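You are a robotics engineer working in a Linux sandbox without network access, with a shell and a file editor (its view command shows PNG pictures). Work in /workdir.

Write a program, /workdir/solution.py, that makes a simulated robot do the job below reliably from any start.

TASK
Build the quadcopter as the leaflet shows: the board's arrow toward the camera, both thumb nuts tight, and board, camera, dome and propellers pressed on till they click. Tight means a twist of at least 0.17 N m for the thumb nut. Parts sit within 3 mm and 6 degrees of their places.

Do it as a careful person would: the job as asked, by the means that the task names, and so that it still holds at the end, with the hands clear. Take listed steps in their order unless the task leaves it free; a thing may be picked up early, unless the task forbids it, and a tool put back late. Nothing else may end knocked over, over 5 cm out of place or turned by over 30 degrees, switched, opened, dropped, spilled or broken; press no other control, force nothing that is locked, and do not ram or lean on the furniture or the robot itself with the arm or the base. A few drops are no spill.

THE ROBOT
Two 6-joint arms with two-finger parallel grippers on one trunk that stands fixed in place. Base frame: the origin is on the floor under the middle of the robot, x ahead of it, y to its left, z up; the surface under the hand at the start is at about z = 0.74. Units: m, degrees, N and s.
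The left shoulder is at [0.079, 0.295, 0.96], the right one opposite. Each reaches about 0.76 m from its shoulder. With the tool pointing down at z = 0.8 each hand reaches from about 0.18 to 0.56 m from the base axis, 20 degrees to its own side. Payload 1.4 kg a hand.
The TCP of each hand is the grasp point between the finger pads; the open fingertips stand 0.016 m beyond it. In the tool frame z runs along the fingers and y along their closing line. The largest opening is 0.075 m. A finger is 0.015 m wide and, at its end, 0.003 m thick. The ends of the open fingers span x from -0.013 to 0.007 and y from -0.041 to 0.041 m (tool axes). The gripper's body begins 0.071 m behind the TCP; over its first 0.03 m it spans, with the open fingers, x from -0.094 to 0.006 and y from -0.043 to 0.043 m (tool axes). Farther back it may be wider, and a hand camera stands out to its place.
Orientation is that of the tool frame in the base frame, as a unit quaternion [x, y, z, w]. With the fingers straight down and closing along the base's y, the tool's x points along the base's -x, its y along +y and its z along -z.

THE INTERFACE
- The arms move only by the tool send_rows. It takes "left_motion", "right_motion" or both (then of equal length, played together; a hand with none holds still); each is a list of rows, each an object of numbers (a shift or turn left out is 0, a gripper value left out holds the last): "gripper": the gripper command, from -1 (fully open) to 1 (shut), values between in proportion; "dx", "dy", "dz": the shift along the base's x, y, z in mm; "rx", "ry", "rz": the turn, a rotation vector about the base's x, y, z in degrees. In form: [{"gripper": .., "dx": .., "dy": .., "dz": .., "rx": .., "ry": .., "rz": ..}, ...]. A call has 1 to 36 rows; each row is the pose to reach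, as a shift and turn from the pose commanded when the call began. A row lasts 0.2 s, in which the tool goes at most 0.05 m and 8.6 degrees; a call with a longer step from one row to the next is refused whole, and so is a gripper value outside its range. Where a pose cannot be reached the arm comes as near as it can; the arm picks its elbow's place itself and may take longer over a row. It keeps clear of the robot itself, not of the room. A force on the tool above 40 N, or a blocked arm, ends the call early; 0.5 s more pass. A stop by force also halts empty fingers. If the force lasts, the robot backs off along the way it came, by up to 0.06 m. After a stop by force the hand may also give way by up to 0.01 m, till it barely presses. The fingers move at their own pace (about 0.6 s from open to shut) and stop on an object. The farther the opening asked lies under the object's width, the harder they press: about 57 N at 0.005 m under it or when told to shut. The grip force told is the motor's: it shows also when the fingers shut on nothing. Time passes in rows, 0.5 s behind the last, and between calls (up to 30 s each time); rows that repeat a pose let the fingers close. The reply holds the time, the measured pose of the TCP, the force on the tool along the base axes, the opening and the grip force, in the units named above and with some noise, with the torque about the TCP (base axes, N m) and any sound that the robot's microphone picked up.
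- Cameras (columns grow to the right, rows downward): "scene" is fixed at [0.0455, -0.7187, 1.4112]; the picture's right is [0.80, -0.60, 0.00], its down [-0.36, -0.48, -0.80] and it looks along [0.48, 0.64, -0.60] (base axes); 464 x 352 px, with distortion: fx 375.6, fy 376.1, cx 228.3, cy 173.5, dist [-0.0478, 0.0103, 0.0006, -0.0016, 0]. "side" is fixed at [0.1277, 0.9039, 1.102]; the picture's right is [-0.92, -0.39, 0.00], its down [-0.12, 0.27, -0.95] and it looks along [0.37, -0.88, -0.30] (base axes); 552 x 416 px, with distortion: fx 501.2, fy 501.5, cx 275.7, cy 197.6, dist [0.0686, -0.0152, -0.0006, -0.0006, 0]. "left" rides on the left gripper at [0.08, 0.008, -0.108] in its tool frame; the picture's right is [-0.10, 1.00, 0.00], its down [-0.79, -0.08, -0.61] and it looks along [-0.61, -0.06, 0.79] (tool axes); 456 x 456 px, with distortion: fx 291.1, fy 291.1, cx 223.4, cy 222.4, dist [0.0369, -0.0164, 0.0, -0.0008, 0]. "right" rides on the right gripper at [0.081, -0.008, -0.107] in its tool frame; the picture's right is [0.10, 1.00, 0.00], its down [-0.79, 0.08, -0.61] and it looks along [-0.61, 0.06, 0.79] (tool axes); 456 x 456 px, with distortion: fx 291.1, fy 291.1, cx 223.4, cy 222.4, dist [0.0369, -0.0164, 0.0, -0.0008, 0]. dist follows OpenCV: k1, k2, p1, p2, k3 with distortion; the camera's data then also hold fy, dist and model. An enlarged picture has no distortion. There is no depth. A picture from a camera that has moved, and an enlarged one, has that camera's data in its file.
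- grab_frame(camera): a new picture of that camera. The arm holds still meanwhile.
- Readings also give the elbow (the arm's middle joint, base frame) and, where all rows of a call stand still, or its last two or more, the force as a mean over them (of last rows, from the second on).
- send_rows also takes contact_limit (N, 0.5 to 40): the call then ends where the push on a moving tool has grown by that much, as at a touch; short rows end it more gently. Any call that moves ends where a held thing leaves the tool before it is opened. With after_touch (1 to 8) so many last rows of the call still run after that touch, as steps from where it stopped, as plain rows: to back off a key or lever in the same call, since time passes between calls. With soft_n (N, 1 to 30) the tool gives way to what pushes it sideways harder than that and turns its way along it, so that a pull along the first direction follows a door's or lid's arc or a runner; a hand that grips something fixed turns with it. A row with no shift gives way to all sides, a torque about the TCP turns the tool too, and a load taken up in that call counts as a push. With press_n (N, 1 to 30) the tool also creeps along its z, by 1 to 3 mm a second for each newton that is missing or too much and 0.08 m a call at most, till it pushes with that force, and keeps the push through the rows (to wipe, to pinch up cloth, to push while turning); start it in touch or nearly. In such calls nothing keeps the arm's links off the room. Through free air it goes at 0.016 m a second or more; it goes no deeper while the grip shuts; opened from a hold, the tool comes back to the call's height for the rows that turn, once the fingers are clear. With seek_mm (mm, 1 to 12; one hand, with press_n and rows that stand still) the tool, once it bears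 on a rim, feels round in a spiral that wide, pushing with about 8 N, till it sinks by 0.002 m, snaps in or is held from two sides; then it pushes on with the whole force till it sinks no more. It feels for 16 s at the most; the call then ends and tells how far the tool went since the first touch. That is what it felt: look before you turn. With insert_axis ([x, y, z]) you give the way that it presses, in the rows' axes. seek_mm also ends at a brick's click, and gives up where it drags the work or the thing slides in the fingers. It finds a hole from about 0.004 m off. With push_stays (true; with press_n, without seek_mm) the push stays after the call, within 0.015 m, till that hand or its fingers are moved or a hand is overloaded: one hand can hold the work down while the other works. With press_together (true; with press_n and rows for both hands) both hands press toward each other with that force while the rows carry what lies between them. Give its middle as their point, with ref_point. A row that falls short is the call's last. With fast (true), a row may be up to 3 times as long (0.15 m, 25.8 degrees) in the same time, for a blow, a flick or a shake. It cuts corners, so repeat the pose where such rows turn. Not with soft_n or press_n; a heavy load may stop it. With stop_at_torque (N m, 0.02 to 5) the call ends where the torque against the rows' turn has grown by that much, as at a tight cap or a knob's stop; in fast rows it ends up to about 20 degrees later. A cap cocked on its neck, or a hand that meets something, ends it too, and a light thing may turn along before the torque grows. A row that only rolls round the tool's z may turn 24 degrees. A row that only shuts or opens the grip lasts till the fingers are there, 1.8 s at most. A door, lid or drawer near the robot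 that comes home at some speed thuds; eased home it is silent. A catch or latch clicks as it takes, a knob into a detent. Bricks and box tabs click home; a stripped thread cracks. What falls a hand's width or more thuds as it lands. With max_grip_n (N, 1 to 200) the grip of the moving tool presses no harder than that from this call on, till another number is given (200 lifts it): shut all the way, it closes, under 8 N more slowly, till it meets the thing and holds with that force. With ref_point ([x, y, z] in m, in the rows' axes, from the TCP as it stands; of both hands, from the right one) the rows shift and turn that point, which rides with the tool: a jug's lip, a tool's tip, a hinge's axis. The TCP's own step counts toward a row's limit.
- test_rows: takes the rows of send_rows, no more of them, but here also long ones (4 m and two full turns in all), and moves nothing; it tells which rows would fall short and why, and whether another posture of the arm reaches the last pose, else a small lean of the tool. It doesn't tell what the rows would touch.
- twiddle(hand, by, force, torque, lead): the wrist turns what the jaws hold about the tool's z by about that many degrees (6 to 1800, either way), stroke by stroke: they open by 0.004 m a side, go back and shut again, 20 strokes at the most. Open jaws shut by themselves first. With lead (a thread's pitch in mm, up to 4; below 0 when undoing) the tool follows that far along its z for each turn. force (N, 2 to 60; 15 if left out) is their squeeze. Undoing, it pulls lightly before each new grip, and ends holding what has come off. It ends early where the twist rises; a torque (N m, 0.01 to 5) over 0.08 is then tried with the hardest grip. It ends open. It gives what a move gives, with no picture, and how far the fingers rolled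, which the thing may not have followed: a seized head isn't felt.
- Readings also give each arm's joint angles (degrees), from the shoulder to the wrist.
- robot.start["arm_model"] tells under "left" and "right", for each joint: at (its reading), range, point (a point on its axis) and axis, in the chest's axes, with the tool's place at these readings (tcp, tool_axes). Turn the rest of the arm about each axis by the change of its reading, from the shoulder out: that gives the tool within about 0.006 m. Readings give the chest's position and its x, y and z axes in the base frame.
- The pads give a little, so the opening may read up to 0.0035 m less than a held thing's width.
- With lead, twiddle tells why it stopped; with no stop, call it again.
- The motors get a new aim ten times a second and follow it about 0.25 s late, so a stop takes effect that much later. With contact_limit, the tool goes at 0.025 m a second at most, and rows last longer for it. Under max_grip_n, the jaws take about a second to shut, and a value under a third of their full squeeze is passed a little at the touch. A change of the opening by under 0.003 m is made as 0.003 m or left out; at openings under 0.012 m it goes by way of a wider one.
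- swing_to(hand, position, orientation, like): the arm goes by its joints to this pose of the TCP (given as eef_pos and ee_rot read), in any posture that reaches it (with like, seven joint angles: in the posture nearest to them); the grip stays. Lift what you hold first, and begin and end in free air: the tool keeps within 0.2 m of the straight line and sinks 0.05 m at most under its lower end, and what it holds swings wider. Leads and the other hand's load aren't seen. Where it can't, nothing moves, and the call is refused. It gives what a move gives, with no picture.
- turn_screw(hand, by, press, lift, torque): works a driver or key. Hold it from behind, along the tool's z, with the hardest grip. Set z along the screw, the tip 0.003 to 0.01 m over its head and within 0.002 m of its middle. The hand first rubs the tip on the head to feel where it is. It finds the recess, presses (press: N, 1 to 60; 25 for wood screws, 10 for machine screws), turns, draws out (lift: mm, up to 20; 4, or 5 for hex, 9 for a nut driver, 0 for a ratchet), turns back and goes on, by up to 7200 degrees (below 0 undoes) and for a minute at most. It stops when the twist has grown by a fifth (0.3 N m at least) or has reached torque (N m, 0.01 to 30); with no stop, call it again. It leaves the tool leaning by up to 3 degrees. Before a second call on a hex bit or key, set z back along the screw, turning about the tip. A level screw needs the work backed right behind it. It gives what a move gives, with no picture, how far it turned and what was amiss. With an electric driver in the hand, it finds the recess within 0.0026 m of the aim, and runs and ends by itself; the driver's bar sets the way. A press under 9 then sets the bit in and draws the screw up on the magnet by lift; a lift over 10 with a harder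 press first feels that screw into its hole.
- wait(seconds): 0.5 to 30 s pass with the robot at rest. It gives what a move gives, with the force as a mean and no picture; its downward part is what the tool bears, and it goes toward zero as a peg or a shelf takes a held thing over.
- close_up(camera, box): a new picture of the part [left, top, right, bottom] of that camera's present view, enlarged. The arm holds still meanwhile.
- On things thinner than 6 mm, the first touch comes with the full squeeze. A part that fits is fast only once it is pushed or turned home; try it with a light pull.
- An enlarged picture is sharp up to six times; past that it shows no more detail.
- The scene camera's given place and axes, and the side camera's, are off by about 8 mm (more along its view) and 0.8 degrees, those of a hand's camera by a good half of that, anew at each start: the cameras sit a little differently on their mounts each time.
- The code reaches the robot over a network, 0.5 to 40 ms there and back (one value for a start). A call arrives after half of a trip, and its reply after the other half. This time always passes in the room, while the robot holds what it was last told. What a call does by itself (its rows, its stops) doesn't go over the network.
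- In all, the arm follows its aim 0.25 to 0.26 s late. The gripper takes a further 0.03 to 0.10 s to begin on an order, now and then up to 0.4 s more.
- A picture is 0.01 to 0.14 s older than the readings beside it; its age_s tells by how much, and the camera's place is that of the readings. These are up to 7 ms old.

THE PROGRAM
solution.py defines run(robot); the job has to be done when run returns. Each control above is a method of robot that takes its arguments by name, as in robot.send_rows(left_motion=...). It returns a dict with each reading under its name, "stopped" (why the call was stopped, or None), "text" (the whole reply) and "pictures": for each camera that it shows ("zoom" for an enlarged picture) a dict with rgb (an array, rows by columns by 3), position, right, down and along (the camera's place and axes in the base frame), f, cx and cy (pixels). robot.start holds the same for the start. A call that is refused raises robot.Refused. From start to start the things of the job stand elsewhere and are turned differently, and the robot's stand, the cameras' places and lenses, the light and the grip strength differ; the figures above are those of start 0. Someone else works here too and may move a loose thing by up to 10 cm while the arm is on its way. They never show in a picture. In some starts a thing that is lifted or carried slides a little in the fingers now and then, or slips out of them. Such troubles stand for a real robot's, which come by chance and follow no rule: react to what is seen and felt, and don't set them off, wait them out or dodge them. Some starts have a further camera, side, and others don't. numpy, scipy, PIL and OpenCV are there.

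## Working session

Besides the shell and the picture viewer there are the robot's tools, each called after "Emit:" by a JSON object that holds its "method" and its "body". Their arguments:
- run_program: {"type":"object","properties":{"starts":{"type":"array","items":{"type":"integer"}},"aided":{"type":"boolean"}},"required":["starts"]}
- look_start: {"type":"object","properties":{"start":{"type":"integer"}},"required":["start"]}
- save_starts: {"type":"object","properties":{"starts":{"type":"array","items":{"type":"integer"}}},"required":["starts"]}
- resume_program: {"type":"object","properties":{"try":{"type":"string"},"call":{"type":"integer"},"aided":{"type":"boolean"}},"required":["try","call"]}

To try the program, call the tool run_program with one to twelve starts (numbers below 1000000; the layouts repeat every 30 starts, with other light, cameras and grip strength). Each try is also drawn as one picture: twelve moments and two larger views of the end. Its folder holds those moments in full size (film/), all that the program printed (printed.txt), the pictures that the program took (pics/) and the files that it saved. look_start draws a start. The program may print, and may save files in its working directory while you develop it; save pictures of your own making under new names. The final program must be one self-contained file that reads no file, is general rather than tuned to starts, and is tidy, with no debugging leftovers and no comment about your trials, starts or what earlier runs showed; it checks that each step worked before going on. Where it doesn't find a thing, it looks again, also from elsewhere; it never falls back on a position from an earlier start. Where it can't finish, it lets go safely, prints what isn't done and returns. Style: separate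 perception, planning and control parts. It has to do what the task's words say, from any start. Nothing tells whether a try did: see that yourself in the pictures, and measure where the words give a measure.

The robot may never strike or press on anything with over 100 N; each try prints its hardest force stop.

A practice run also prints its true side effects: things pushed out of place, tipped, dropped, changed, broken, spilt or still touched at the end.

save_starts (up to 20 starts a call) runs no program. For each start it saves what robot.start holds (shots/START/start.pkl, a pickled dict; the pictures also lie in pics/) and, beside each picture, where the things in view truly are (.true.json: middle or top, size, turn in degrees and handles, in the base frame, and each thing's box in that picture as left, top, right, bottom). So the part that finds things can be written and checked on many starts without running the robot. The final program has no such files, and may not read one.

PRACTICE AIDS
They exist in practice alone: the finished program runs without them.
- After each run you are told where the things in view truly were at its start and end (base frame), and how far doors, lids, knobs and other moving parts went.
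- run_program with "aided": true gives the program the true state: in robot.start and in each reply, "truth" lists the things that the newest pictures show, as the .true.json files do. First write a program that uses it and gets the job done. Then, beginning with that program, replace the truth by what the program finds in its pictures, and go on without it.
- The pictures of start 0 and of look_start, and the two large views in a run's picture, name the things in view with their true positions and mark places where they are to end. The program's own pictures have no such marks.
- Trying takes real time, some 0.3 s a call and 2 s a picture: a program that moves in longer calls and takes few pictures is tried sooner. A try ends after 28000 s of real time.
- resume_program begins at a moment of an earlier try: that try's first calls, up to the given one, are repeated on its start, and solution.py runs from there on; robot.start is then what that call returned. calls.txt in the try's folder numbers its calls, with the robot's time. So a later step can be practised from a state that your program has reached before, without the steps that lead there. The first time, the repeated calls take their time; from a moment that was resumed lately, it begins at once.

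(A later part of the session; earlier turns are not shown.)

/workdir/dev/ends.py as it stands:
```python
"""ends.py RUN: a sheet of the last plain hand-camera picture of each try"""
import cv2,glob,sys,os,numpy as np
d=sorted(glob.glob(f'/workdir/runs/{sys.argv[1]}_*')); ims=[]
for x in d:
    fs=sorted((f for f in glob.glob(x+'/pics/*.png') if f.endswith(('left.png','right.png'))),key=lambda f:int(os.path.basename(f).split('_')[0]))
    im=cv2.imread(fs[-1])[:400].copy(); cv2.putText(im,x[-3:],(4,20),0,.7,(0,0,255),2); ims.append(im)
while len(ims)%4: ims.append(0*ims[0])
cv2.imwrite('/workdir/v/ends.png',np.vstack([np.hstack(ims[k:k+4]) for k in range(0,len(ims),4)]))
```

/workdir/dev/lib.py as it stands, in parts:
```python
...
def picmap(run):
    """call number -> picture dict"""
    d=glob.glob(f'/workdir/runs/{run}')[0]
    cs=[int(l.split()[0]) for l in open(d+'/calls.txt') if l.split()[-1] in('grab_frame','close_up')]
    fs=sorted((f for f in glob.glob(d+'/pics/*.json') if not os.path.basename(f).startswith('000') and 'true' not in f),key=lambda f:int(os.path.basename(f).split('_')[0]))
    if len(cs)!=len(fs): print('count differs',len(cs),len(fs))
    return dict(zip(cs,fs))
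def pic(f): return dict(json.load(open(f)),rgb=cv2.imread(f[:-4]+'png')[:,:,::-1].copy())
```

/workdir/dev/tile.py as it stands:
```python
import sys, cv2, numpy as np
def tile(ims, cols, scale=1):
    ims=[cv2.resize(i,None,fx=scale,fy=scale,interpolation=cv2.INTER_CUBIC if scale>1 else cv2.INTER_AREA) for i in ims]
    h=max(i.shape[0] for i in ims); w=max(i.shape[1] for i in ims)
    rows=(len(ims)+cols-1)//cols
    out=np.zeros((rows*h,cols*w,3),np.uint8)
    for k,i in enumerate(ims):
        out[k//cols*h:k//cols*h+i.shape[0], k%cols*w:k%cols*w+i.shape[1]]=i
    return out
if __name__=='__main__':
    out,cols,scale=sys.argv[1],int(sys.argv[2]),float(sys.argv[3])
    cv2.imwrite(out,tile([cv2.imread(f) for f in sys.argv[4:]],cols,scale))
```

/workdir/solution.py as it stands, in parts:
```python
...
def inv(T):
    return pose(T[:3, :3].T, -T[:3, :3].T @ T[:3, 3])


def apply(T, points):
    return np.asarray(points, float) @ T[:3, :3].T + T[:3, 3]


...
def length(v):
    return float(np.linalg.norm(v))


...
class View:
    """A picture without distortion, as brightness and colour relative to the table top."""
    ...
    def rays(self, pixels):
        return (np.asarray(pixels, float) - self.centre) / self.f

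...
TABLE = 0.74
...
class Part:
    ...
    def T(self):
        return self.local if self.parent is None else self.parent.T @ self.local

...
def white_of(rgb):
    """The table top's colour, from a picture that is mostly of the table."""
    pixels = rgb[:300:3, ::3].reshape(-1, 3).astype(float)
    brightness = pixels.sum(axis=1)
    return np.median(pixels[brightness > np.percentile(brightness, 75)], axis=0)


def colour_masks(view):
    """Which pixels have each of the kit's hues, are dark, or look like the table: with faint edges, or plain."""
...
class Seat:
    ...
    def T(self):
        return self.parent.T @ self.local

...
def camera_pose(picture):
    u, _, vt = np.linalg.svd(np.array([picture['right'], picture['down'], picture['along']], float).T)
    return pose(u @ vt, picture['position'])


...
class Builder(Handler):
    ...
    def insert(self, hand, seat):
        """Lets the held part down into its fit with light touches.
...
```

Emit:
{"method": "run_program", "body": {"starts": [253,254,255,293,294,295,296,297,298,299,300,320]}}

```text
start 253: the program ran to its end; ended at 1337 s after 1376 calls; force stops 1, the hardest at 42 N; side effects: none; picture: runs/074_start253/film.png
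truly, at the start (base frame, m): quadcopter hub middle [0.533, 0.03, 0.773], turned -92.0 degrees; motor arm middle [0.32, -0.214, 0.765], turned 142.0 degrees; rotor guard middle [0.632, -0.156, 0.754], turned -85.0 degrees; motor arm middle [0.366, 0.087, 0.765], turned 47.0 degrees; rotor guard middle [0.596, 0.194, 0.754], turned 71.0 degrees; motor arm middle [0.46, 0.3, 0.765], turned -132.0 degrees; rotor guard middle [0.703, 0.355, 0.754], turned 90.0 degrees; motor arm middle [0.441, -0.24, 0.765], turned -97.0 degrees; rotor guard middle [0.583, -0.289, 0.754], turned -70.0 degrees; top plate middle [0.459, -0.12, 0.748], turned -3.0 degrees; flight battery middle [0.331, 0.336, 0.755], turned 5.0 degrees; kit propeller middle [0.356, -0.334, 0.748], turned 99.0 degrees; kit propeller middle [0.546, 0.411, 0.748], turned 12.0 degrees; kit propeller middle [0.324, 0.422, 0.748], turned -178.0 degrees; kit propeller middle [0.446, -0.361, 0.748], turned 9.0 degrees; control board middle [0.435, 0.209, 0.745], turned -91.0 degrees
truly, at the end (base frame, m): quadcopter hub middle [0.368, 0.028, 0.773], turned -92.0 degrees; motor arm middle [0.305, -0.03, 0.766], turned -137.0 degrees; rotor guard middle [0.273, -0.06, 0.778], turned -137.0 degrees; motor arm middle [0.31, 0.09, 0.766], turned 134.0 degrees; rotor guard middle [0.279, 0.123, 0.778], turned 134.0 degrees; motor arm middle [0.43, 0.086, 0.766], turned 44.0 degrees; rotor guard middle [0.462, 0.117, 0.778], turned 44.0 degrees; motor arm middle [0.426, -0.035, 0.766], turned -48.0 degrees; rotor guard middle [0.456, -0.068, 0.778], turned -47.0 degrees; top plate middle [0.367, 0.028, 0.772], turned -93.0 degrees; flight battery middle [0.367, 0.028, 0.783], turned -92.0 degrees; kit propeller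 middle [0.281, -0.052, 0.791], turned 42.0 degrees; kit propeller middle [0.288, 0.114, 0.791], turned -46.0 degrees; kit propeller middle [0.454, 0.108, 0.791], turned -137.0 degrees; kit propeller middle [0.448, -0.059, 0.791], turned -46.0 degrees; control board middle [0.368, 0.027, 0.755], turned -93.0 degrees
Setback: the red arm does not lie as planned.
Setback: the green board does not click.

start 254: the program ran to its end; ended at 1300 s after 1345 calls; force stops 0; side effects: none; picture: runs/074_start254/film.png
truly, at the start (base frame, m): quadcopter hub middle [0.446, -0.012, 0.773], turned -94.0 degrees; motor arm middle [0.291, -0.377, 0.765], turned 97.0 degrees; rotor guard middle [0.525, -0.268, 0.754], turned -89.0 degrees; motor arm middle [0.404, 0.107, 0.765], turned -5.0 degrees; rotor guard middle [0.536, 0.214, 0.754], turned 83.0 degrees; motor arm middle [0.396, 0.253, 0.765], turned 90.0 degrees; rotor guard middle [0.524, 0.347, 0.754], turned 79.0 degrees; motor arm middle [0.416, -0.277, 0.765], turned -95.0 degrees; rotor guard middle [0.594, -0.379, 0.754], turned 91.0 degrees; top plate middle [0.44, -0.15, 0.748], turned 0.0 degrees; flight battery middle [0.267, -0.026, 0.755], turned -55.0 degrees; kit propeller middle [0.317, -0.209, 0.748], turned -81.0 degrees; kit propeller middle [0.293, 0.259, 0.748], turned 82.0 degrees; kit propeller middle [0.352, 0.364, 0.748], turned -9.0 degrees; kit propeller middle [0.49, -0.391, 0.748], turned -73.0 degrees; control board middle [0.502, 0.104, 0.745], turned -104.0 degrees
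truly, at the end (base frame, m): quadcopter hub middle [0.362, 0.0, 0.773], turned -94.0 degrees; motor arm middle [0.298, -0.056, 0.766], turned -138.0 degrees; rotor guard middle [0.449, -0.096, 0.778], turned -48.0 degrees; motor arm middle [0.306, 0.064, 0.766], turned 131.0 degrees; rotor guard middle [0.458, 0.087, 0.778], turned 43.0 degrees; motor arm middle [0.425, 0.057, 0.766], turned 43.0 degrees; rotor guard middle [0.276, 0.097, 0.778], turned 131.0 degrees; motor arm middle [0.419, -0.063, 0.766], turned -48.0 degrees; rotor guard middle [0.265, -0.086, 0.778], turned -138.0 degrees; top plate middle [0.363, -0.001, 0.772], turned -94.0 degrees; flight battery middle [0.362, -0.001, 0.783], turned -93.0 degrees; kit propeller middle [0.274, -0.078, 0.791], turned -139.0 degrees; kit propeller middle [0.284, 0.088, 0.791], turned 132.0 degrees; kit propeller middle [0.449, 0.079, 0.791], turned 42.0 degrees; kit propeller middle [0.441, -0.087, 0.791], turned -46.0 degrees; control board middle [0.362, 0.0, 0.756], turned -93.0 degrees

start 255: the program ran to its end; ended at 1253 s after 1271 calls; force stops 1, the hardest at 40 N; side effects: none; picture: runs/074_start255/film.png
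truly, at the start (base frame, m): quadcopter hub middle [0.54, -0.061, 0.773], turned 77.0 degrees; motor arm middle [0.351, -0.306, 0.765], turned 115.0 degrees; rotor guard middle [0.585, -0.292, 0.754], turned -90.0 degrees; motor arm middle [0.367, 0.088, 0.765], turned 162.0 degrees; rotor guard middle [0.574, 0.165, 0.754], turned 2.0 degrees; motor arm middle [0.484, 0.213, 0.765], turned 91.0 degrees; rotor guard middle [0.58, 0.291, 0.754], turned 90.0 degrees; motor arm middle [0.443, -0.328, 0.765], turned -85.0 degrees; rotor guard middle [0.773, -0.375, 0.754], turned -158.0 degrees; top plate middle [0.49, -0.2, 0.748], turned 0.0 degrees; flight battery middle [0.525, 0.064, 0.755], turned -84.0 degrees; kit propeller middle [0.421, -0.431, 0.748], turned -1.0 degrees; kit propeller middle [0.333, 0.23, 0.748], turned -171.0 degrees; kit propeller middle [0.418, 0.311, 0.748], turned -9.0 degrees; kit propeller middle [0.327, -0.179, 0.748], turned -57.0 degrees; control board middle [0.31, -0.058, 0.745], turned -109.0 degrees
truly, at the end (base frame, m): quadcopter hub middle [0.37, 0.029, 0.773], turned -92.0 degrees; motor arm middle [0.308, -0.029, 0.766], turned -136.0 degrees; rotor guard middle [0.459, -0.065, 0.778], turned -46.0 degrees; motor arm middle [0.312, 0.091, 0.766], turned 132.0 degrees; rotor guard middle [0.465, 0.118, 0.778], turned 42.0 degrees; motor arm middle [0.433, 0.087, 0.766], turned 43.0 degrees; rotor guard middle [0.276, -0.06, 0.778], turned -137.0 degrees; motor arm middle [0.428, -0.033, 0.766], turned -47.0 degrees; rotor guard middle [0.282, 0.124, 0.778], turned 132.0 degrees; top plate middle [0.371, 0.03, 0.772], turned -92.0 degrees; flight battery middle [0.371, 0.03, 0.783], turned -92.0 degrees; kit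 propeller middle [0.285, -0.052, 0.791], turned 43.0 degrees; kit propeller middle [0.29, 0.115, 0.791], turned 133.0 degrees; kit propeller middle [0.456, 0.11, 0.791], turned 42.0 degrees; kit propeller middle [0.451, -0.056, 0.791], turned -45.0 degrees; control board middle [0.37, 0.029, 0.756], turned -91.0 degrees
Setback: the green board is not where it was.
Setback: the left hand was stopped.

start 293: the program ran to its end; ended at 1663 s after 1385 calls; force stops 0; side effects: none; picture: runs/074_start293/film.png
truly, at the start (base frame, m): quadcopter hub middle [0.538, -0.114, 0.773], turned -92.0 degrees; motor arm middle [0.374, -0.159, 0.765], turned -59.0 degrees; rotor guard middle [0.691, -0.298, 0.754], turned -171.0 degrees; motor arm middle [0.538, 0.119, 0.765], turned -97.0 degrees; rotor guard middle [0.645, 0.093, 0.754], turned -22.0 degrees; motor arm middle [0.37, 0.265, 0.765], turned -10.0 degrees; rotor guard middle [0.672, 0.233, 0.754], turned 97.0 degrees; motor arm middle [0.56, -0.419, 0.765], turned -124.0 degrees; rotor guard middle [0.705, -0.447, 0.754], turned -157.0 degrees; top plate middle [0.547, -0.285, 0.748], turned 0.0 degrees; flight battery middle [0.675, -0.034, 0.755], turned -141.0 degrees; kit propeller middle [0.422, -0.372, 0.748], turned -48.0 degrees; kit propeller middle [0.542, 0.223, 0.748], turned -14.0 degrees; kit propeller middle [0.51, 0.286, 0.748], turned -2.0 degrees; kit propeller middle [0.412, -0.482, 0.748], turned 144.0 degrees; control board middle [0.412, 0.131, 0.745], turned -162.0 degrees
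truly, at the end (base frame, m): quadcopter hub middle [0.412, -0.014, 0.773], turned -89.0 degrees; motor arm middle [0.351, 0.044, 0.766], turned 136.0 degrees; rotor guard middle [0.506, -0.103, 0.778], turned -43.0 degrees; motor arm middle [0.353, -0.076, 0.766], turned -134.0 degrees; rotor guard middle [0.502, 0.078, 0.778], turned 45.0 degrees; motor arm middle [0.471, 0.047, 0.766], turned 46.0 degrees; rotor guard middle [0.318, 0.075, 0.778], turned 136.0 degrees; motor arm middle [0.474, -0.073, 0.766], turned -44.0 degrees; rotor guard middle [0.322, -0.107, 0.778], turned -134.0 degrees; top plate middle [0.413, -0.014, 0.772], turned -89.0 degrees; flight battery middle [0.714, 0.012, 0.755], turned -139.0 degrees; kit propeller middle [0.33, -0.099, 0.791], turned 45.0 degrees; kit propeller middle [0.327, 0.067, 0.791], turned -43.0 degrees; kit propeller middle [0.494, 0.07, 0.791], turned 45.0 degrees; kit propeller middle [0.497, -0.095, 0.791], turned 138.0 degrees; control board middle [0.412, -0.014, 0.756], turned -89.0 degrees
Setback: no way is found to go on with the teal battery.
Setback: no way is found to go on with the teal battery.
Setback: no way is found to go on with the teal battery.
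Setback: no way is found to go on with the teal battery.
Setback: no way is found to go on with the teal battery.
Setback: no way is found to go on with the teal battery.
Setback: no way is found to go on with the teal battery.
Setback: no way is found to go on with the teal battery.
Setback: no way is found to go on with the teal battery.
Setback: no way is found to go on with the teal battery.
Setback: no way is found to go on with the teal battery.
Setback: no way is found to go on with the teal battery.
Setback: no way is found to go on with the teal battery.
Setback: no way is found to go on with the teal battery.
Setback: no way is found to go on with the teal battery.
Setback: no way is found to go on with the teal battery.
Setback: no way is found to go on with the teal battery.
Setback: no way is found to go on with the teal battery.
Setback: no way is found to go on with the teal battery.
Setback: no way is found to go on with the teal battery.
Setback: no way is found to go on with the teal battery.
Setback: no way is found to go on with the teal battery.
Setback: no way is found to go on with the teal battery.
Setback: no way is found to go on with the teal battery.
Setback: no way is found to go on with the teal battery.
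Setback: no way is found to go on with the teal battery.
Setback: no way is found to go on with the teal battery.
Setback: no way is found to go on with the teal battery.
Setback: no way is found to go on with the teal battery.
Setback: no way is found to go on with the teal battery.
Not done: the teal battery.
Not done: the white dome.

start 294: the program ran to its end; ended at 1307 s after 1294 calls; force stops 0; side effects: none; picture: runs/074_start294/film.png
truly, at the start (base frame, m): quadcopter hub middle [0.456, 0.058, 0.773], turned -89.0 degrees; motor arm middle [0.253, -0.18, 0.765], turned -85.0 degrees; rotor guard middle [0.578, -0.185, 0.754], turned -94.0 degrees; motor arm middle [0.262, 0.27, 0.765], turned 109.0 degrees; rotor guard middle [0.551, 0.263, 0.754], turned 87.0 degrees; motor arm middle [0.374, 0.315, 0.765], turned 167.0 degrees; rotor guard middle [0.551, 0.386, 0.754], turned 97.0 degrees; motor arm middle [0.427, -0.23, 0.765], turned -93.0 degrees; rotor guard middle [0.73, -0.318, 0.754], turned 151.0 degrees; top plate middle [0.44, -0.1, 0.748], turned 0.0 degrees; flight battery middle [0.596, 0.152, 0.755], turned -119.0 degrees; kit propeller middle [0.334, -0.272, 0.748], turned -11.0 degrees; kit propeller middle [0.273, 0.106, 0.748], turned -29.0 degrees; kit propeller middle [0.31, 0.403, 0.748], turned -18.0 degrees; kit propeller middle [0.422, -0.366, 0.748], turned 0.0 degrees; control board middle [0.276, 0.008, 0.745], turned -15.0 degrees
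truly, at the end (base frame, m): quadcopter hub middle [0.355, 0.044, 0.773], turned -90.0 degrees; motor arm middle [0.295, -0.016, 0.766], turned -136.0 degrees; rotor guard middle [0.263, -0.047, 0.778], turned -136.0 degrees; motor arm middle [0.295, 0.104, 0.766], turned 135.0 degrees; rotor guard middle [0.263, 0.135, 0.778], turned 136.0 degrees; motor arm middle [0.416, 0.104, 0.766], turned 45.0 degrees; rotor guard middle [0.447, 0.136, 0.778], turned 45.0 degrees; motor arm middle [0.415, -0.016, 0.766], turned -45.0 degrees; rotor guard middle [0.447, -0.047, 0.778], turned -44.0 degrees; top plate middle [0.356, 0.045, 0.772], turned -90.0 degrees; flight battery middle [0.355, 0.045, 0.783], turned -90.0 degrees; kit propeller middle [0.271, -0.039, 0.791], turned 43.0 degrees; kit propeller middle [0.272, 0.127, 0.791], turned -44.0 degrees; kit propeller middle [0.439, 0.127, 0.791], turned 44.0 degrees; kit propeller middle [0.438, -0.039, 0.791], turned -43.0 degrees; control board middle [0.355, 0.044, 0.756], turned -90.0 degrees
Setback: there is no room for the yellow guard.

start 295: the program ran to its end; ended at 1356 s after 1435 calls; force stops 0; side effects: none; picture: runs/074_start295/film.png
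truly, at the start (base frame, m): quadcopter hub middle [0.468, 0.04, 0.773], turned -88.0 degrees; motor arm middle [0.442, -0.225, 0.765], turned -93.0 degrees; rotor guard middle [0.635, -0.185, 0.754], turned -82.0 degrees; motor arm middle [0.441, 0.344, 0.765], turned -163.0 degrees; rotor guard middle [0.63, 0.264, 0.754], turned -93.0 degrees; motor arm middle [0.534, 0.179, 0.765], turned 89.0 degrees; rotor guard middle [0.612, 0.395, 0.754], turned 93.0 degrees; motor arm middle [0.641, 0.023, 0.765], turned -73.0 degrees; rotor guard middle [0.663, -0.34, 0.754], turned 57.0 degrees; top plate middle [0.445, -0.105, 0.748], turned -5.0 degrees; flight battery middle [0.314, 0.378, 0.755], turned -72.0 degrees; kit propeller middle [0.52, -0.333, 0.748], turned 13.0 degrees; kit propeller middle [0.437, 0.435, 0.748], turned 4.0 degrees; kit propeller middle [0.322, 0.262, 0.748], turned 44.0 degrees; kit propeller middle [0.329, -0.342, 0.748], turned 20.0 degrees; control board middle [0.313, -0.059, 0.745], turned -174.0 degrees
truly, at the end (base frame, m): quadcopter hub middle [0.373, -0.002, 0.773], turned -94.0 degrees; motor arm middle [0.309, -0.058, 0.766], turned -139.0 degrees; rotor guard middle [0.458, -0.099, 0.778], turned -48.0 degrees; motor arm middle [0.317, 0.063, 0.766], turned 130.0 degrees; rotor guard middle [0.288, 0.097, 0.778], turned 131.0 degrees; motor arm middle [0.437, 0.053, 0.766], turned 40.0 degrees; rotor guard middle [0.472, 0.081, 0.778], turned 39.0 degrees; motor arm middle [0.428, -0.066, 0.766], turned -49.0 degrees; rotor guard middle [0.275, -0.087, 0.778], turned -139.0 degrees; top plate middle [0.373, -0.003, 0.772], turned -94.0 degrees; flight battery middle [0.373, -0.002, 0.783], turned -94.0 degrees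; kit propeller middle [0.284, -0.079, 0.791], turned 40.0 degrees; kit propeller middle [0.296, 0.088, 0.791], turned -49.0 degrees; kit propeller middle [0.462, 0.074, 0.791], turned 38.0 degrees; kit propeller middle [0.45, -0.091, 0.791], turned -48.0 degrees; control board middle [0.373, -0.002, 0.756], turned -95.0 degrees

start 296: the program ran to its end; ended at 1372 s after 1396 calls; force stops 0; side effects: none; picture: runs/074_start296/film.png
truly, at the start (base frame, m): quadcopter hub middle [0.507, -0.07, 0.773], turned -92.0 degrees; motor arm middle [0.44, -0.336, 0.765], turned -125.0 degrees; rotor guard middle [0.57, -0.294, 0.754], turned -89.0 degrees; motor arm middle [0.319, 0.231, 0.765], turned 94.0 degrees; rotor guard middle [0.565, 0.137, 0.754], turned -176.0 degrees; motor arm middle [0.463, 0.2, 0.765], turned 76.0 degrees; rotor guard middle [0.58, 0.284, 0.754], turned 163.0 degrees; motor arm middle [0.314, -0.19, 0.765], turned -34.0 degrees; rotor guard middle [0.8, -0.303, 0.754], turned -176.0 degrees; top plate middle [0.49, -0.2, 0.748], turned 0.0 degrees; flight battery middle [0.446, 0.067, 0.755], turned -157.0 degrees; kit propeller middle [0.343, -0.329, 0.748], turned -102.0 degrees; kit propeller middle [0.37, 0.209, 0.748], turned -89.0 degrees; kit propeller middle [0.443, 0.303, 0.748], turned -9.0 degrees; kit propeller middle [0.336, -0.441, 0.748], turned -157.0 degrees; control board middle [0.35, 0.025, 0.745], turned 160.0 degrees
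truly, at the end (base frame, m): quadcopter hub middle [0.37, -0.044, 0.773], turned -95.0 degrees; motor arm middle [0.305, -0.099, 0.766], turned -139.0 degrees; rotor guard middle [0.454, -0.142, 0.778], turned -49.0 degrees; motor arm middle [0.315, 0.021, 0.766], turned 130.0 degrees; rotor guard middle [0.286, 0.055, 0.778], turned 130.0 degrees; motor arm middle [0.435, 0.011, 0.766], turned 40.0 degrees; rotor guard middle [0.469, 0.04, 0.778], turned 40.0 degrees; motor arm middle [0.425, -0.109, 0.766], turned -50.0 degrees; rotor guard middle [0.271, -0.128, 0.778], turned -140.0 degrees; top plate middle [0.369, -0.044, 0.772], turned -95.0 degrees; flight battery middle [0.368, -0.043, 0.783], turned -95.0 degrees; kit propeller middle [0.28, -0.12, 0.791], turned -140.0 degrees; kit propeller middle [0.294, 0.046, 0.791], turned -49.0 degrees; kit propeller middle [0.459, 0.032, 0.791], turned -140.0 degrees; kit propeller middle [0.446, -0.133, 0.791], turned 131.0 degrees; control board middle [0.37, -0.044, 0.756], turned -94.0 degrees
Setback: the white arm does not lie as planned.
Setback: the right hand was stopped.

start 297: the program ran to its end; ended at 1325 s after 1344 calls; force stops 0; side effects: none; picture: runs/074_start297/film.png
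truly, at the start (base frame, m): quadcopter hub middle [0.45, -0.065, 0.773], turned -90.0 degrees; motor arm middle [0.275, -0.355, 0.765], turned -117.0 degrees; rotor guard middle [0.548, -0.31, 0.754], turned -93.0 degrees; motor arm middle [0.264, 0.159, 0.765], turned 112.0 degrees; rotor guard middle [0.515, 0.081, 0.754], turned -90.0 degrees; motor arm middle [0.388, 0.106, 0.765], turned -176.0 degrees; rotor guard middle [0.551, 0.281, 0.754], turned 90.0 degrees; motor arm middle [0.402, -0.323, 0.765], turned 135.0 degrees; rotor guard middle [0.641, -0.437, 0.754], turned 80.0 degrees; top plate middle [0.44, -0.2, 0.748], turned 0.0 degrees; flight battery middle [0.59, -0.093, 0.755], turned -81.0 degrees; kit propeller middle [0.386, -0.449, 0.748], turned -18.0 degrees; kit propeller middle [0.384, 0.221, 0.748], turned 60.0 degrees; kit propeller middle [0.687, 0.241, 0.748], turned 82.0 degrees; kit propeller middle [0.513, -0.447, 0.748], turned 86.0 degrees; control board middle [0.291, -0.168, 0.745], turned -112.0 degrees
truly, at the end (base frame, m): quadcopter hub middle [0.366, 0.013, 0.773], turned -94.0 degrees; motor arm middle [0.301, -0.042, 0.766], turned -140.0 degrees; rotor guard middle [0.45, -0.085, 0.778], turned -49.0 degrees; motor arm middle [0.31, 0.077, 0.766], turned 132.0 degrees; rotor guard middle [0.463, 0.098, 0.778], turned 41.0 degrees; motor arm middle [0.43, 0.068, 0.766], turned 41.0 degrees; rotor guard middle [0.279, 0.11, 0.778], turned 133.0 degrees; motor arm middle [0.421, -0.052, 0.766], turned -50.0 degrees; rotor guard middle [0.267, -0.071, 0.778], turned -139.0 degrees; top plate middle [0.365, 0.013, 0.772], turned -95.0 degrees; flight battery middle [0.365, 0.013, 0.783], turned -95.0 degrees;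 kit propeller middle [0.276, -0.063, 0.791], turned 39.0 degrees; kit propeller middle [0.288, 0.101, 0.791], turned -46.0 degrees; kit propeller middle [0.454, 0.09, 0.791], turned -140.0 degrees; kit propeller middle [0.442, -0.076, 0.791], turned -48.0 degrees; control board middle [0.366, 0.013, 0.756], turned -94.0 degrees

start 298: the program ran to its end; ended at 1289 s after 1320 calls; force stops 0; side effects: none; picture: runs/074_start298/film.png
truly, at the start (base frame, m): quadcopter hub middle [0.553, -0.101, 0.773], turned 83.0 degrees; motor arm middle [0.284, -0.193, 0.765], turned -67.0 degrees; rotor guard middle [0.523, -0.336, 0.754], turned -104.0 degrees; motor arm middle [0.344, 0.099, 0.765], turned 77.0 degrees; rotor guard middle [0.546, 0.1, 0.754], turned 96.0 degrees; motor arm middle [0.276, 0.252, 0.765], turned 37.0 degrees; rotor guard middle [0.576, 0.239, 0.754], turned 86.0 degrees; motor arm middle [0.395, -0.337, 0.765], turned -94.0 degrees; rotor guard middle [0.543, -0.497, 0.754], turned 145.0 degrees; top plate middle [0.402, -0.162, 0.748], turned -101.0 degrees; flight battery middle [0.4, -0.044, 0.755], turned -95.0 degrees; kit propeller middle [0.29, -0.427, 0.748], turned 23.0 degrees; kit propeller middle [0.239, 0.089, 0.748], turned 99.0 degrees; kit propeller middle [0.442, 0.254, 0.748], turned 0.0 degrees; kit propeller middle [0.343, -0.508, 0.748], turned -1.0 degrees; control board middle [0.299, -0.017, 0.745], turned -51.0 degrees
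truly, at the end (base frame, m): quadcopter hub middle [0.352, -0.018, 0.773], turned -91.0 degrees; motor arm middle [0.29, -0.078, 0.766], turned -135.0 degrees; rotor guard middle [0.259, -0.109, 0.778], turned -136.0 degrees; motor arm middle [0.293, 0.043, 0.766], turned 133.0 degrees; rotor guard middle [0.446, 0.071, 0.778], turned 43.0 degrees; motor arm middle [0.413, 0.04, 0.766], turned 43.0 degrees; rotor guard middle [0.262, 0.076, 0.778], turned 133.0 degrees; motor arm middle [0.411, -0.079, 0.766], turned -45.0 degrees; rotor guard middle [0.443, -0.111, 0.778], turned -45.0 degrees; top plate middle [0.351, -0.018, 0.772], turned -91.0 degrees; flight battery middle [0.35, -0.018, 0.783], turned -91.0 degrees; kit propeller middle [0.267, -0.101, 0.791], turned 43.0 degrees; kit propeller middle [0.434, -0.103, 0.791], turned -45.0 degrees; kit propeller middle [0.437, 0.063, 0.791], turned 42.0 degrees; kit propeller middle [0.27, 0.067, 0.791], turned -45.0 degrees; control board middle [0.352, -0.018, 0.756], turned -91.0 degrees

start 299: the program ran to its end; ended at 1167 s after 1184 calls; force stops 0; side effects: none; picture: runs/074_start299/film.png
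truly, at the start (base frame, m): quadcopter hub middle [0.574, 0.066, 0.773], turned 98.0 degrees; motor arm middle [0.332, -0.266, 0.765], turned -107.0 degrees; rotor guard middle [0.585, -0.192, 0.754], turned -90.0 degrees; motor arm middle [0.328, 0.371, 0.765], turned -101.0 degrees; rotor guard middle [0.578, 0.253, 0.754], turned 90.0 degrees; motor arm middle [0.477, 0.292, 0.765], turned 91.0 degrees; rotor guard middle [0.699, 0.386, 0.754], turned -91.0 degrees; motor arm middle [0.471, -0.258, 0.765], turned -89.0 degrees; rotor guard middle [0.617, -0.325, 0.754], turned 28.0 degrees; top plate middle [0.523, -0.075, 0.748], turned 5.0 degrees; flight battery middle [0.34, 0.182, 0.755], turned -5.0 degrees; kit propeller middle [0.391, -0.002, 0.748], turned -126.0 degrees; kit propeller middle [0.474, 0.16, 0.748], turned -91.0 degrees; kit propeller middle [0.566, 0.434, 0.748], turned 10.0 degrees; kit propeller middle [0.475, -0.354, 0.748], turned -175.0 degrees; control board middle [0.401, 0.275, 0.745], turned 133.0 degrees
truly, at the end (base frame, m): quadcopter hub middle [0.368, -0.002, 0.773], turned -92.0 degrees; motor arm middle [0.306, -0.061, 0.766], turned -136.0 degrees; rotor guard middle [0.457, -0.096, 0.778], turned -46.0 degrees; motor arm middle [0.31, 0.06, 0.766], turned 133.0 degrees; rotor guard middle [0.463, 0.086, 0.778], turned 42.0 degrees; motor arm middle [0.43, 0.056, 0.766], turned 42.0 degrees; rotor guard middle [0.274, -0.091, 0.778], turned -136.0 degrees; motor arm middle [0.426, -0.064, 0.766], turned -46.0 degrees; rotor guard middle [0.28, 0.093, 0.778], turned 132.0 degrees; top plate middle [0.368, -0.002, 0.772], turned 88.0 degrees; flight battery middle [0.368, -0.001, 0.783], turned -92.0 degrees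; kit propeller middle [0.282, -0.083, 0.791], turned -137.0 degrees; kit propeller middle [0.288, 0.084, 0.791], turned -47.0 degrees; kit propeller middle [0.454, 0.078, 0.791], turned 41.0 degrees; kit propeller middle [0.449, -0.088, 0.791], turned 134.0 degrees; control board middle [0.368, -0.002, 0.756], turned -92.0 degrees

start 300: the program ran to its end; ended at 1274 s after 1303 calls; force stops 0; side effects: none; picture: runs/074_start300/film.png
truly, at the start (base frame, m): quadcopter hub middle [0.515, 0.034, 0.773], turned 179.0 degrees; motor arm middle [0.477, -0.193, 0.765], turned -165.0 degrees; rotor guard middle [0.454, -0.354, 0.754], turned 132.0 degrees; motor arm middle [0.459, 0.146, 0.765], turned -178.0 degrees; rotor guard middle [0.621, 0.267, 0.754], turned 89.0 degrees; motor arm middle [0.481, 0.264, 0.765], turned 92.0 degrees; rotor guard middle [0.596, 0.393, 0.754], turned -78.0 degrees; motor arm middle [0.634, -0.167, 0.765], turned -113.0 degrees; rotor guard middle [0.678, -0.345, 0.754], turned -70.0 degrees; top plate middle [0.49, -0.1, 0.748], turned 0.0 degrees; flight battery middle [0.294, 0.305, 0.755], turned 24.0 degrees; kit propeller middle [0.295, -0.302, 0.748], turned -96.0 degrees; kit propeller middle [0.364, 0.382, 0.748], turned 175.0 degrees; kit propeller middle [0.442, 0.426, 0.748], turned 1.0 degrees; kit propeller middle [0.374, 0.022, 0.748], turned 3.0 degrees; control board middle [0.372, 0.31, 0.745], turned 150.0 degrees
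truly, at the end (base frame, m): quadcopter hub middle [0.37, -0.005, 0.773], turned -93.0 degrees; motor arm middle [0.306, -0.062, 0.766], turned -138.0 degrees; rotor guard middle [0.456, -0.102, 0.778], turned -49.0 degrees; motor arm middle [0.314, 0.058, 0.766], turned 132.0 degrees; rotor guard middle [0.467, 0.08, 0.778], turned 40.0 degrees; motor arm middle [0.434, 0.051, 0.766], turned 41.0 degrees; rotor guard middle [0.284, 0.091, 0.778], turned 132.0 degrees; motor arm middle [0.426, -0.069, 0.766], turned -48.0 degrees; rotor guard middle [0.273, -0.091, 0.778], turned -139.0 degrees; top plate middle [0.369, -0.006, 0.772], turned -94.0 degrees; flight battery middle [0.369, -0.005, 0.783], turned 86.0 degrees; kit propeller middle [0.282, -0.084, 0.791], turned -139.0 degrees; kit propeller middle [0.292, 0.082, 0.791], turned 133.0 degrees; kit propeller middle [0.458, 0.072, 0.791], turned 40.0 degrees; kit propeller middle [0.448, -0.093, 0.791], turned -47.0 degrees; control board middle [0.37, -0.005, 0.756], turned -94.0 degrees

start 320: the program ran to its end; ended at 1288 s after 1295 calls; force stops 0; side effects: none; picture: runs/074_start320/film.png
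truly, at the start (base frame, m): quadcopter hub middle [0.481, -0.005, 0.773], turned -81.0 degrees; motor arm middle [0.376, -0.275, 0.765], turned -91.0 degrees; rotor guard middle [0.603, -0.202, 0.754], turned -108.0 degrees; motor arm middle [0.406, 0.201, 0.765], turned -108.0 degrees; rotor guard middle [0.59, 0.215, 0.754], turned 86.0 degrees; motor arm middle [0.3, 0.259, 0.765], turned 95.0 degrees; rotor guard middle [0.55, 0.35, 0.754], turned 80.0 degrees; motor arm middle [0.462, -0.29, 0.765], turned -66.0 degrees; rotor guard middle [0.714, -0.379, 0.754], turned 24.0 degrees; top plate middle [0.465, -0.16, 0.748], turned -2.0 degrees; flight battery middle [0.616, 0.094, 0.755], turned -170.0 degrees; kit propeller middle [0.363, -0.398, 0.748], turned -110.0 degrees; kit propeller middle [0.49, 0.226, 0.748], turned 106.0 degrees; kit propeller middle [0.419, 0.358, 0.748], turned 168.0 degrees; kit propeller middle [0.481, -0.399, 0.748], turned -34.0 degrees; control board middle [0.3, -0.077, 0.745], turned -101.0 degrees
truly, at the end (base frame, m): quadcopter hub middle [0.372, -0.043, 0.773], turned -91.0 degrees; motor arm middle [0.311, -0.101, 0.766], turned -136.0 degrees; rotor guard middle [0.463, -0.137, 0.778], turned -46.0 degrees; motor arm middle [0.314, 0.019, 0.766], turned 132.0 degrees; rotor guard middle [0.285, 0.053, 0.778], turned 131.0 degrees; motor arm middle [0.435, 0.015, 0.766], turned 43.0 degrees; rotor guard middle [0.467, 0.046, 0.778], turned 44.0 degrees; motor arm middle [0.432, -0.105, 0.766], turned -46.0 degrees; rotor guard middle [0.278, -0.132, 0.778], turned -136.0 degrees; top plate middle [0.372, -0.043, 0.772], turned -91.0 degrees; flight battery middle [0.372, -0.044, 0.783], turned -91.0 degrees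; kit propeller middle [0.287, -0.124, 0.791], turned -137.0 degrees; kit propeller middle [0.292, 0.044, 0.791], turned 132.0 degrees; kit propeller middle [0.459, 0.038, 0.791], turned 43.0 degrees; kit propeller middle [0.454, -0.128, 0.791], turned -44.0 degrees; control board middle [0.372, -0.043, 0.756], turned -91.0 degrees
```

```bash
cd /workdir; cmp solution.py /tmp/solution_073.py && echo "solution.py = tidy 073"; python3 - <<'E'
import sys; sys.path.insert(0,'dev')
from lib import *
run='074_start293'; pm=picmap(run); T={int(l.split()[0]):l.split()[1] for l in open(f'runs/{run}/calls.txt')}
ims=[]; spot=np.array([.695,-.01,TABLE+.015])
for c,f in pm.items():
    if 'zoom' in f: continue
    p=pic(f); q=apply(inv(camera_pose(p)),spot)
    if q[2]<.05 or length(q)>.42: continue
    u=q[:2]/q[2]*p['f']+(p['cx'],p['cy'])
    if np.all(u>10) and np.all(u<446):
        # teal pixels near the spot, laid on the battery's height
        v=View(p,white_of(p['rgb'])); m=colour_masks(v)['teal']; ys,xs=np.nonzero(m); cam=camera_pose(p)
        r=np.c_[v.rays(np.c_[xs,ys]),np.ones(len(xs))]@cam[:3,:3].T; w=cam[:3,3]+r*((TABLE+.02-cam[2,3])/r[:,2])[:,None]
        w=w[np.linalg.norm(w[:,:2]-spot[:2],axis=1)<.11]
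        if len(w)>300: ims.append((c,T[c],f,np.median(w[:,:2],axis=0)))
last=None
for c,t,f,w in ims[:60]: print(c,t,(w*1000).round().astype(int).tolist(),end='; ')
E
```

```text
solution.py = tidy 073
22 13.9 [695, -59]; 56 49.3 [650, -41]; 79 77.6 [683, -53]; 120 112.7 [647, -23]; 140 128.3 [656, -51]; 150 135.6 [663, -8]; 158 139.8 [657, -11]; 162 148.8 [722, -26]; 314 319.2 [749, -13]; 344 348.0 [740, -12]; 347 348.4 [741, -12]; 350 349.9 [738, 1]; 364 358.4 [738, -2]; 380 378.9 [684, -5]; 384 380.5 [684, -16]; 393 386.2 [691, -19]; 479 472.9 [657, 20]; 483 474.3 [631, 20]; 841 931.3 [670, -5]; 862 946.8 [739, -3]; 994 1074.5 [736, -3]; 998 1075.7 [732, 2]; 1008 1082.3 [736, 3]; 1032 1108.9 [643, -65]; 1064 1146.9 [707, 7]; 1206 1287.2 [738, -2]; 1210 1288.3 [739, 1]; 1227 1305.3 [743, -2]; 1233 1314.2 [726, -10]; 1299 1391.1 [743, 4]; 1302 1400.3 [745, 6]; 1305 1409.8 [745, 6]; 1308 1419.2 [745, 5]; 1311 1428.6 [744, 4]; 1314 1437.9 [744, 4]; 1317 1446.9 [743, 4]; 1320 1456.1 [744, 4]; 1323 1465.6 [743, 4]; 1326 1475.4 [744, 4]; 1329 1485.7 [743, 5]; 1332 1496.1 [743, 4]; 1335 1505.2 [744, 4]; 1338 1514.3 [744, 4]; 1341 1523.5 [743, 4]; 1344 1532.2 [745, 5]; 1347 1541.3 [744, 3]; 1350 1550.4 [745, 5]; 1353 1559.5 [744, 5]; 1356 1568.5 [744, 4]; 1359 1577.5 [743, 5]; 1362 1586.6 [744, 5]; 1365 1595.7 [744, 5]; 1368 1604.7 [743, 4]; 1371 1613.9 [743, 4]; 1374 1623.2 [744, 4]; 1377 1632.3 [743, 5]; 1380 1641.8 [743, 5]; 1383 1651.1 [743, 5]; 
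```

View /workdir/runs/074_start293/film.png

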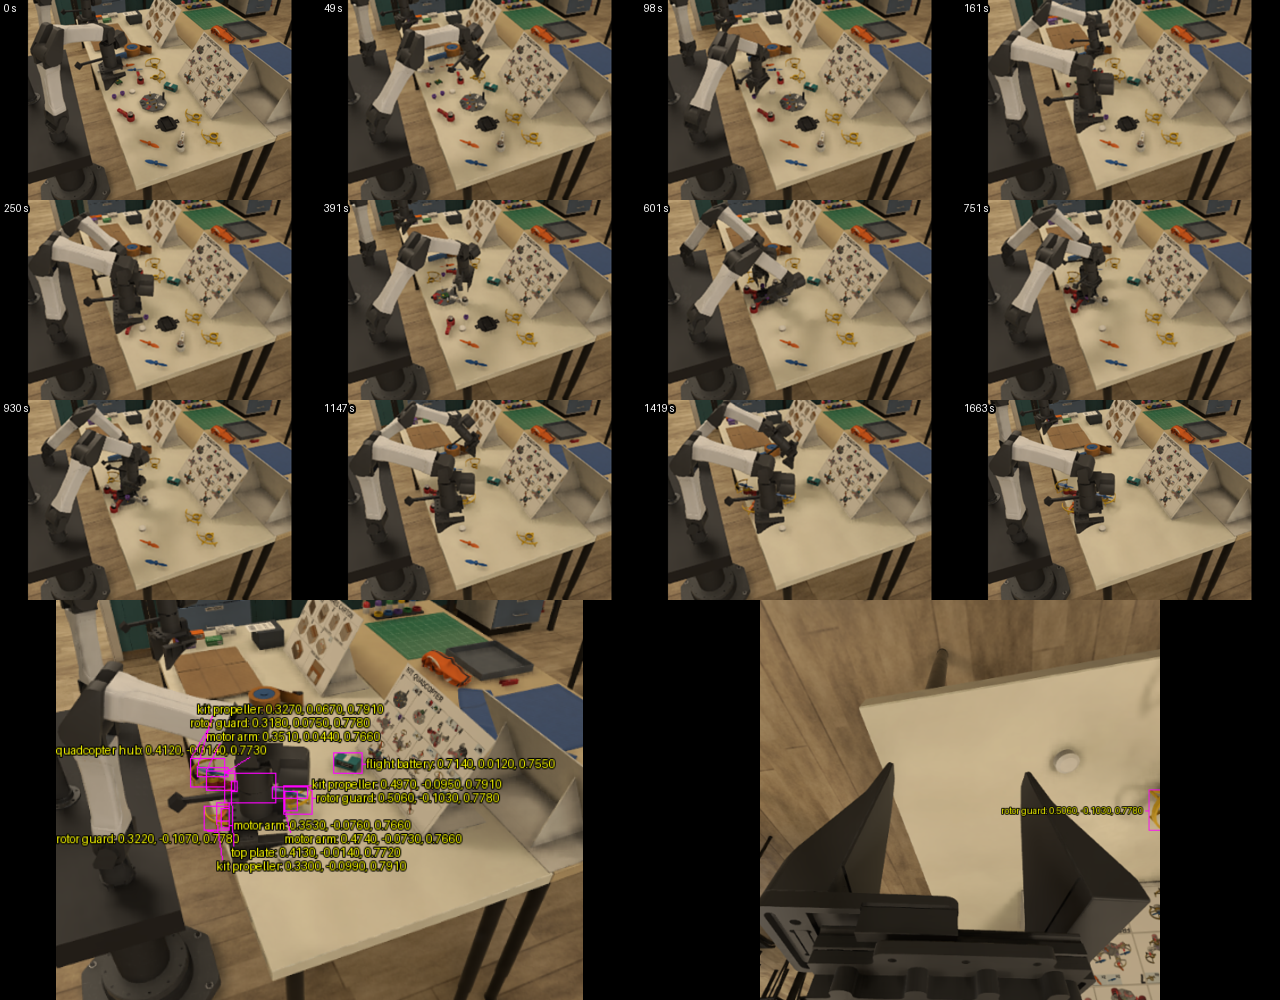

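```bash
cd /workdir && cmp solution.py /tmp/solution_073.py && echo same && python3 dev/ends.py 074 && ls /tmp/end68.py && cat /tmp/end68.py && wc -l src/*.py solution.py
```

```text
same
/tmp/end68.py
import numpy as np
D={
269:([366,-3,-94],[[302,-58],[311,62],[431,53],[421,-67]],[[450,-101],[464,82],[268,-87],[282,95]],[[277,-79],[290,87],[456,74],[443,-92]]),
270:([371,-5,-94],[[307,-60],[316,60],[436,51],[427,-69]],[[457,-102],[470,80],[273,-89],[287,94]],[[282,-81],[294,85],[461,73],[449,-93]]),
271:([395,-3,-93],[[331,-59],[337,60],[457,55],[451,-66]],[[480,-99],[307,93],[490,85],[298,-89]],[[307,-81],[315,84],[481,77],[473,-90]]),
272:([365,39,-92],[[303,-19],[307,101],[427,97],[423,-23]],[[454,-55],[460,127],[271,-50],[276,133]],[[279,-42],[284,125],[451,119],[446,-46]]),
273:([370,-6,-98],[[302,-57],[319,62],[438,45],[422,-73]],[[449,-109],[473,73],[291,97],[267,-84]],[[276,-77],[299,87],[464,65],[441,-99]]),
274:([369,0,-91],[[309,-59],[310,61],[431,59],[429,-60]],[[277,-90],[463,90],[279,94],[461,-92]],[[285,-82],[287,85],[454,82],[452,-83]]),
275:([363,26,-94],[[299,-30],[307,90],[427,81],[419,-38]],[[449,-71],[278,123],[461,109],[265,-59]],[[274,-52],[286,115],[452,102],[441,-63]]),
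276:([363,-39,-93],[[300,-95],[306,25],[426,18],[420,-101]],[[450,-134],[461,47],[276,58],[266,-125]],[[275,-117],[284,49],[451,39],[442,-126]]),
277:([383,-45,-94],[[319,-101],[327,19],[448,11],[439,-109]],[[469,-142],[297,53],[482,39],[285,-131]],[[295,-123],[305,44],[472,32],[460,-133]]),
278:([372,21,-91],[[312,82],[311,-38],[431,-39],[433,80]],[[465,111],[281,113],[463,-71],[279,-70]],[[456,103],[289,105],[288,-61],[454,-62]]),
279:([374,39,-92],[[312,-18],[316,102],[437,98],[431,-23]],[[461,-56],[285,134],[469,128],[279,-49]],[[288,-41],[294,126],[460,120],[453,-48]]),
280:([362,3,-94],[[298,-52],[307,68],[427,59],[418,-61]],[[447,-94],[277,101],[462,87],[264,-81]],[[273,-73],[285,92],[452,80],[439,-85]])}
u=lambda a:np.array([np.cos(np.radians(a)),np.sin(np.radians(a))])
for s,(h,A,G,P) in D.items():
    out=[]
    for k in (45,135,225,315):
        y=h[2]+k; n=np.array([-u(y)[1],u(y)[0]]); near=lambda L:min(L,key=lambda p:np.hypot(*(np.array(p[:2])-h[:2]-100*u(y))))
        a,g,p=near(A),near(G),near(P); t=lambda q:(np.array(q[:2])-h[:2])@n
        out.append(f'a{t(a):+.1f} p{t(p):+.1f} g{t(g):+.1f}')
    print(s,' | '.join(out))
   110 src/a_geom.py
   178 src/b_solid.py
   123 src/c_parts.py
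   181 src/d_fit.py
   125 src/e_kin.py
   155 src/f_belief.py
   446 src/g_scene.py
   648 src/h_plan.py
   171 src/i_hand.py
   622 src/j_job.py
     8 src/k_run.py
  2739 solution.py
  5506 total
```

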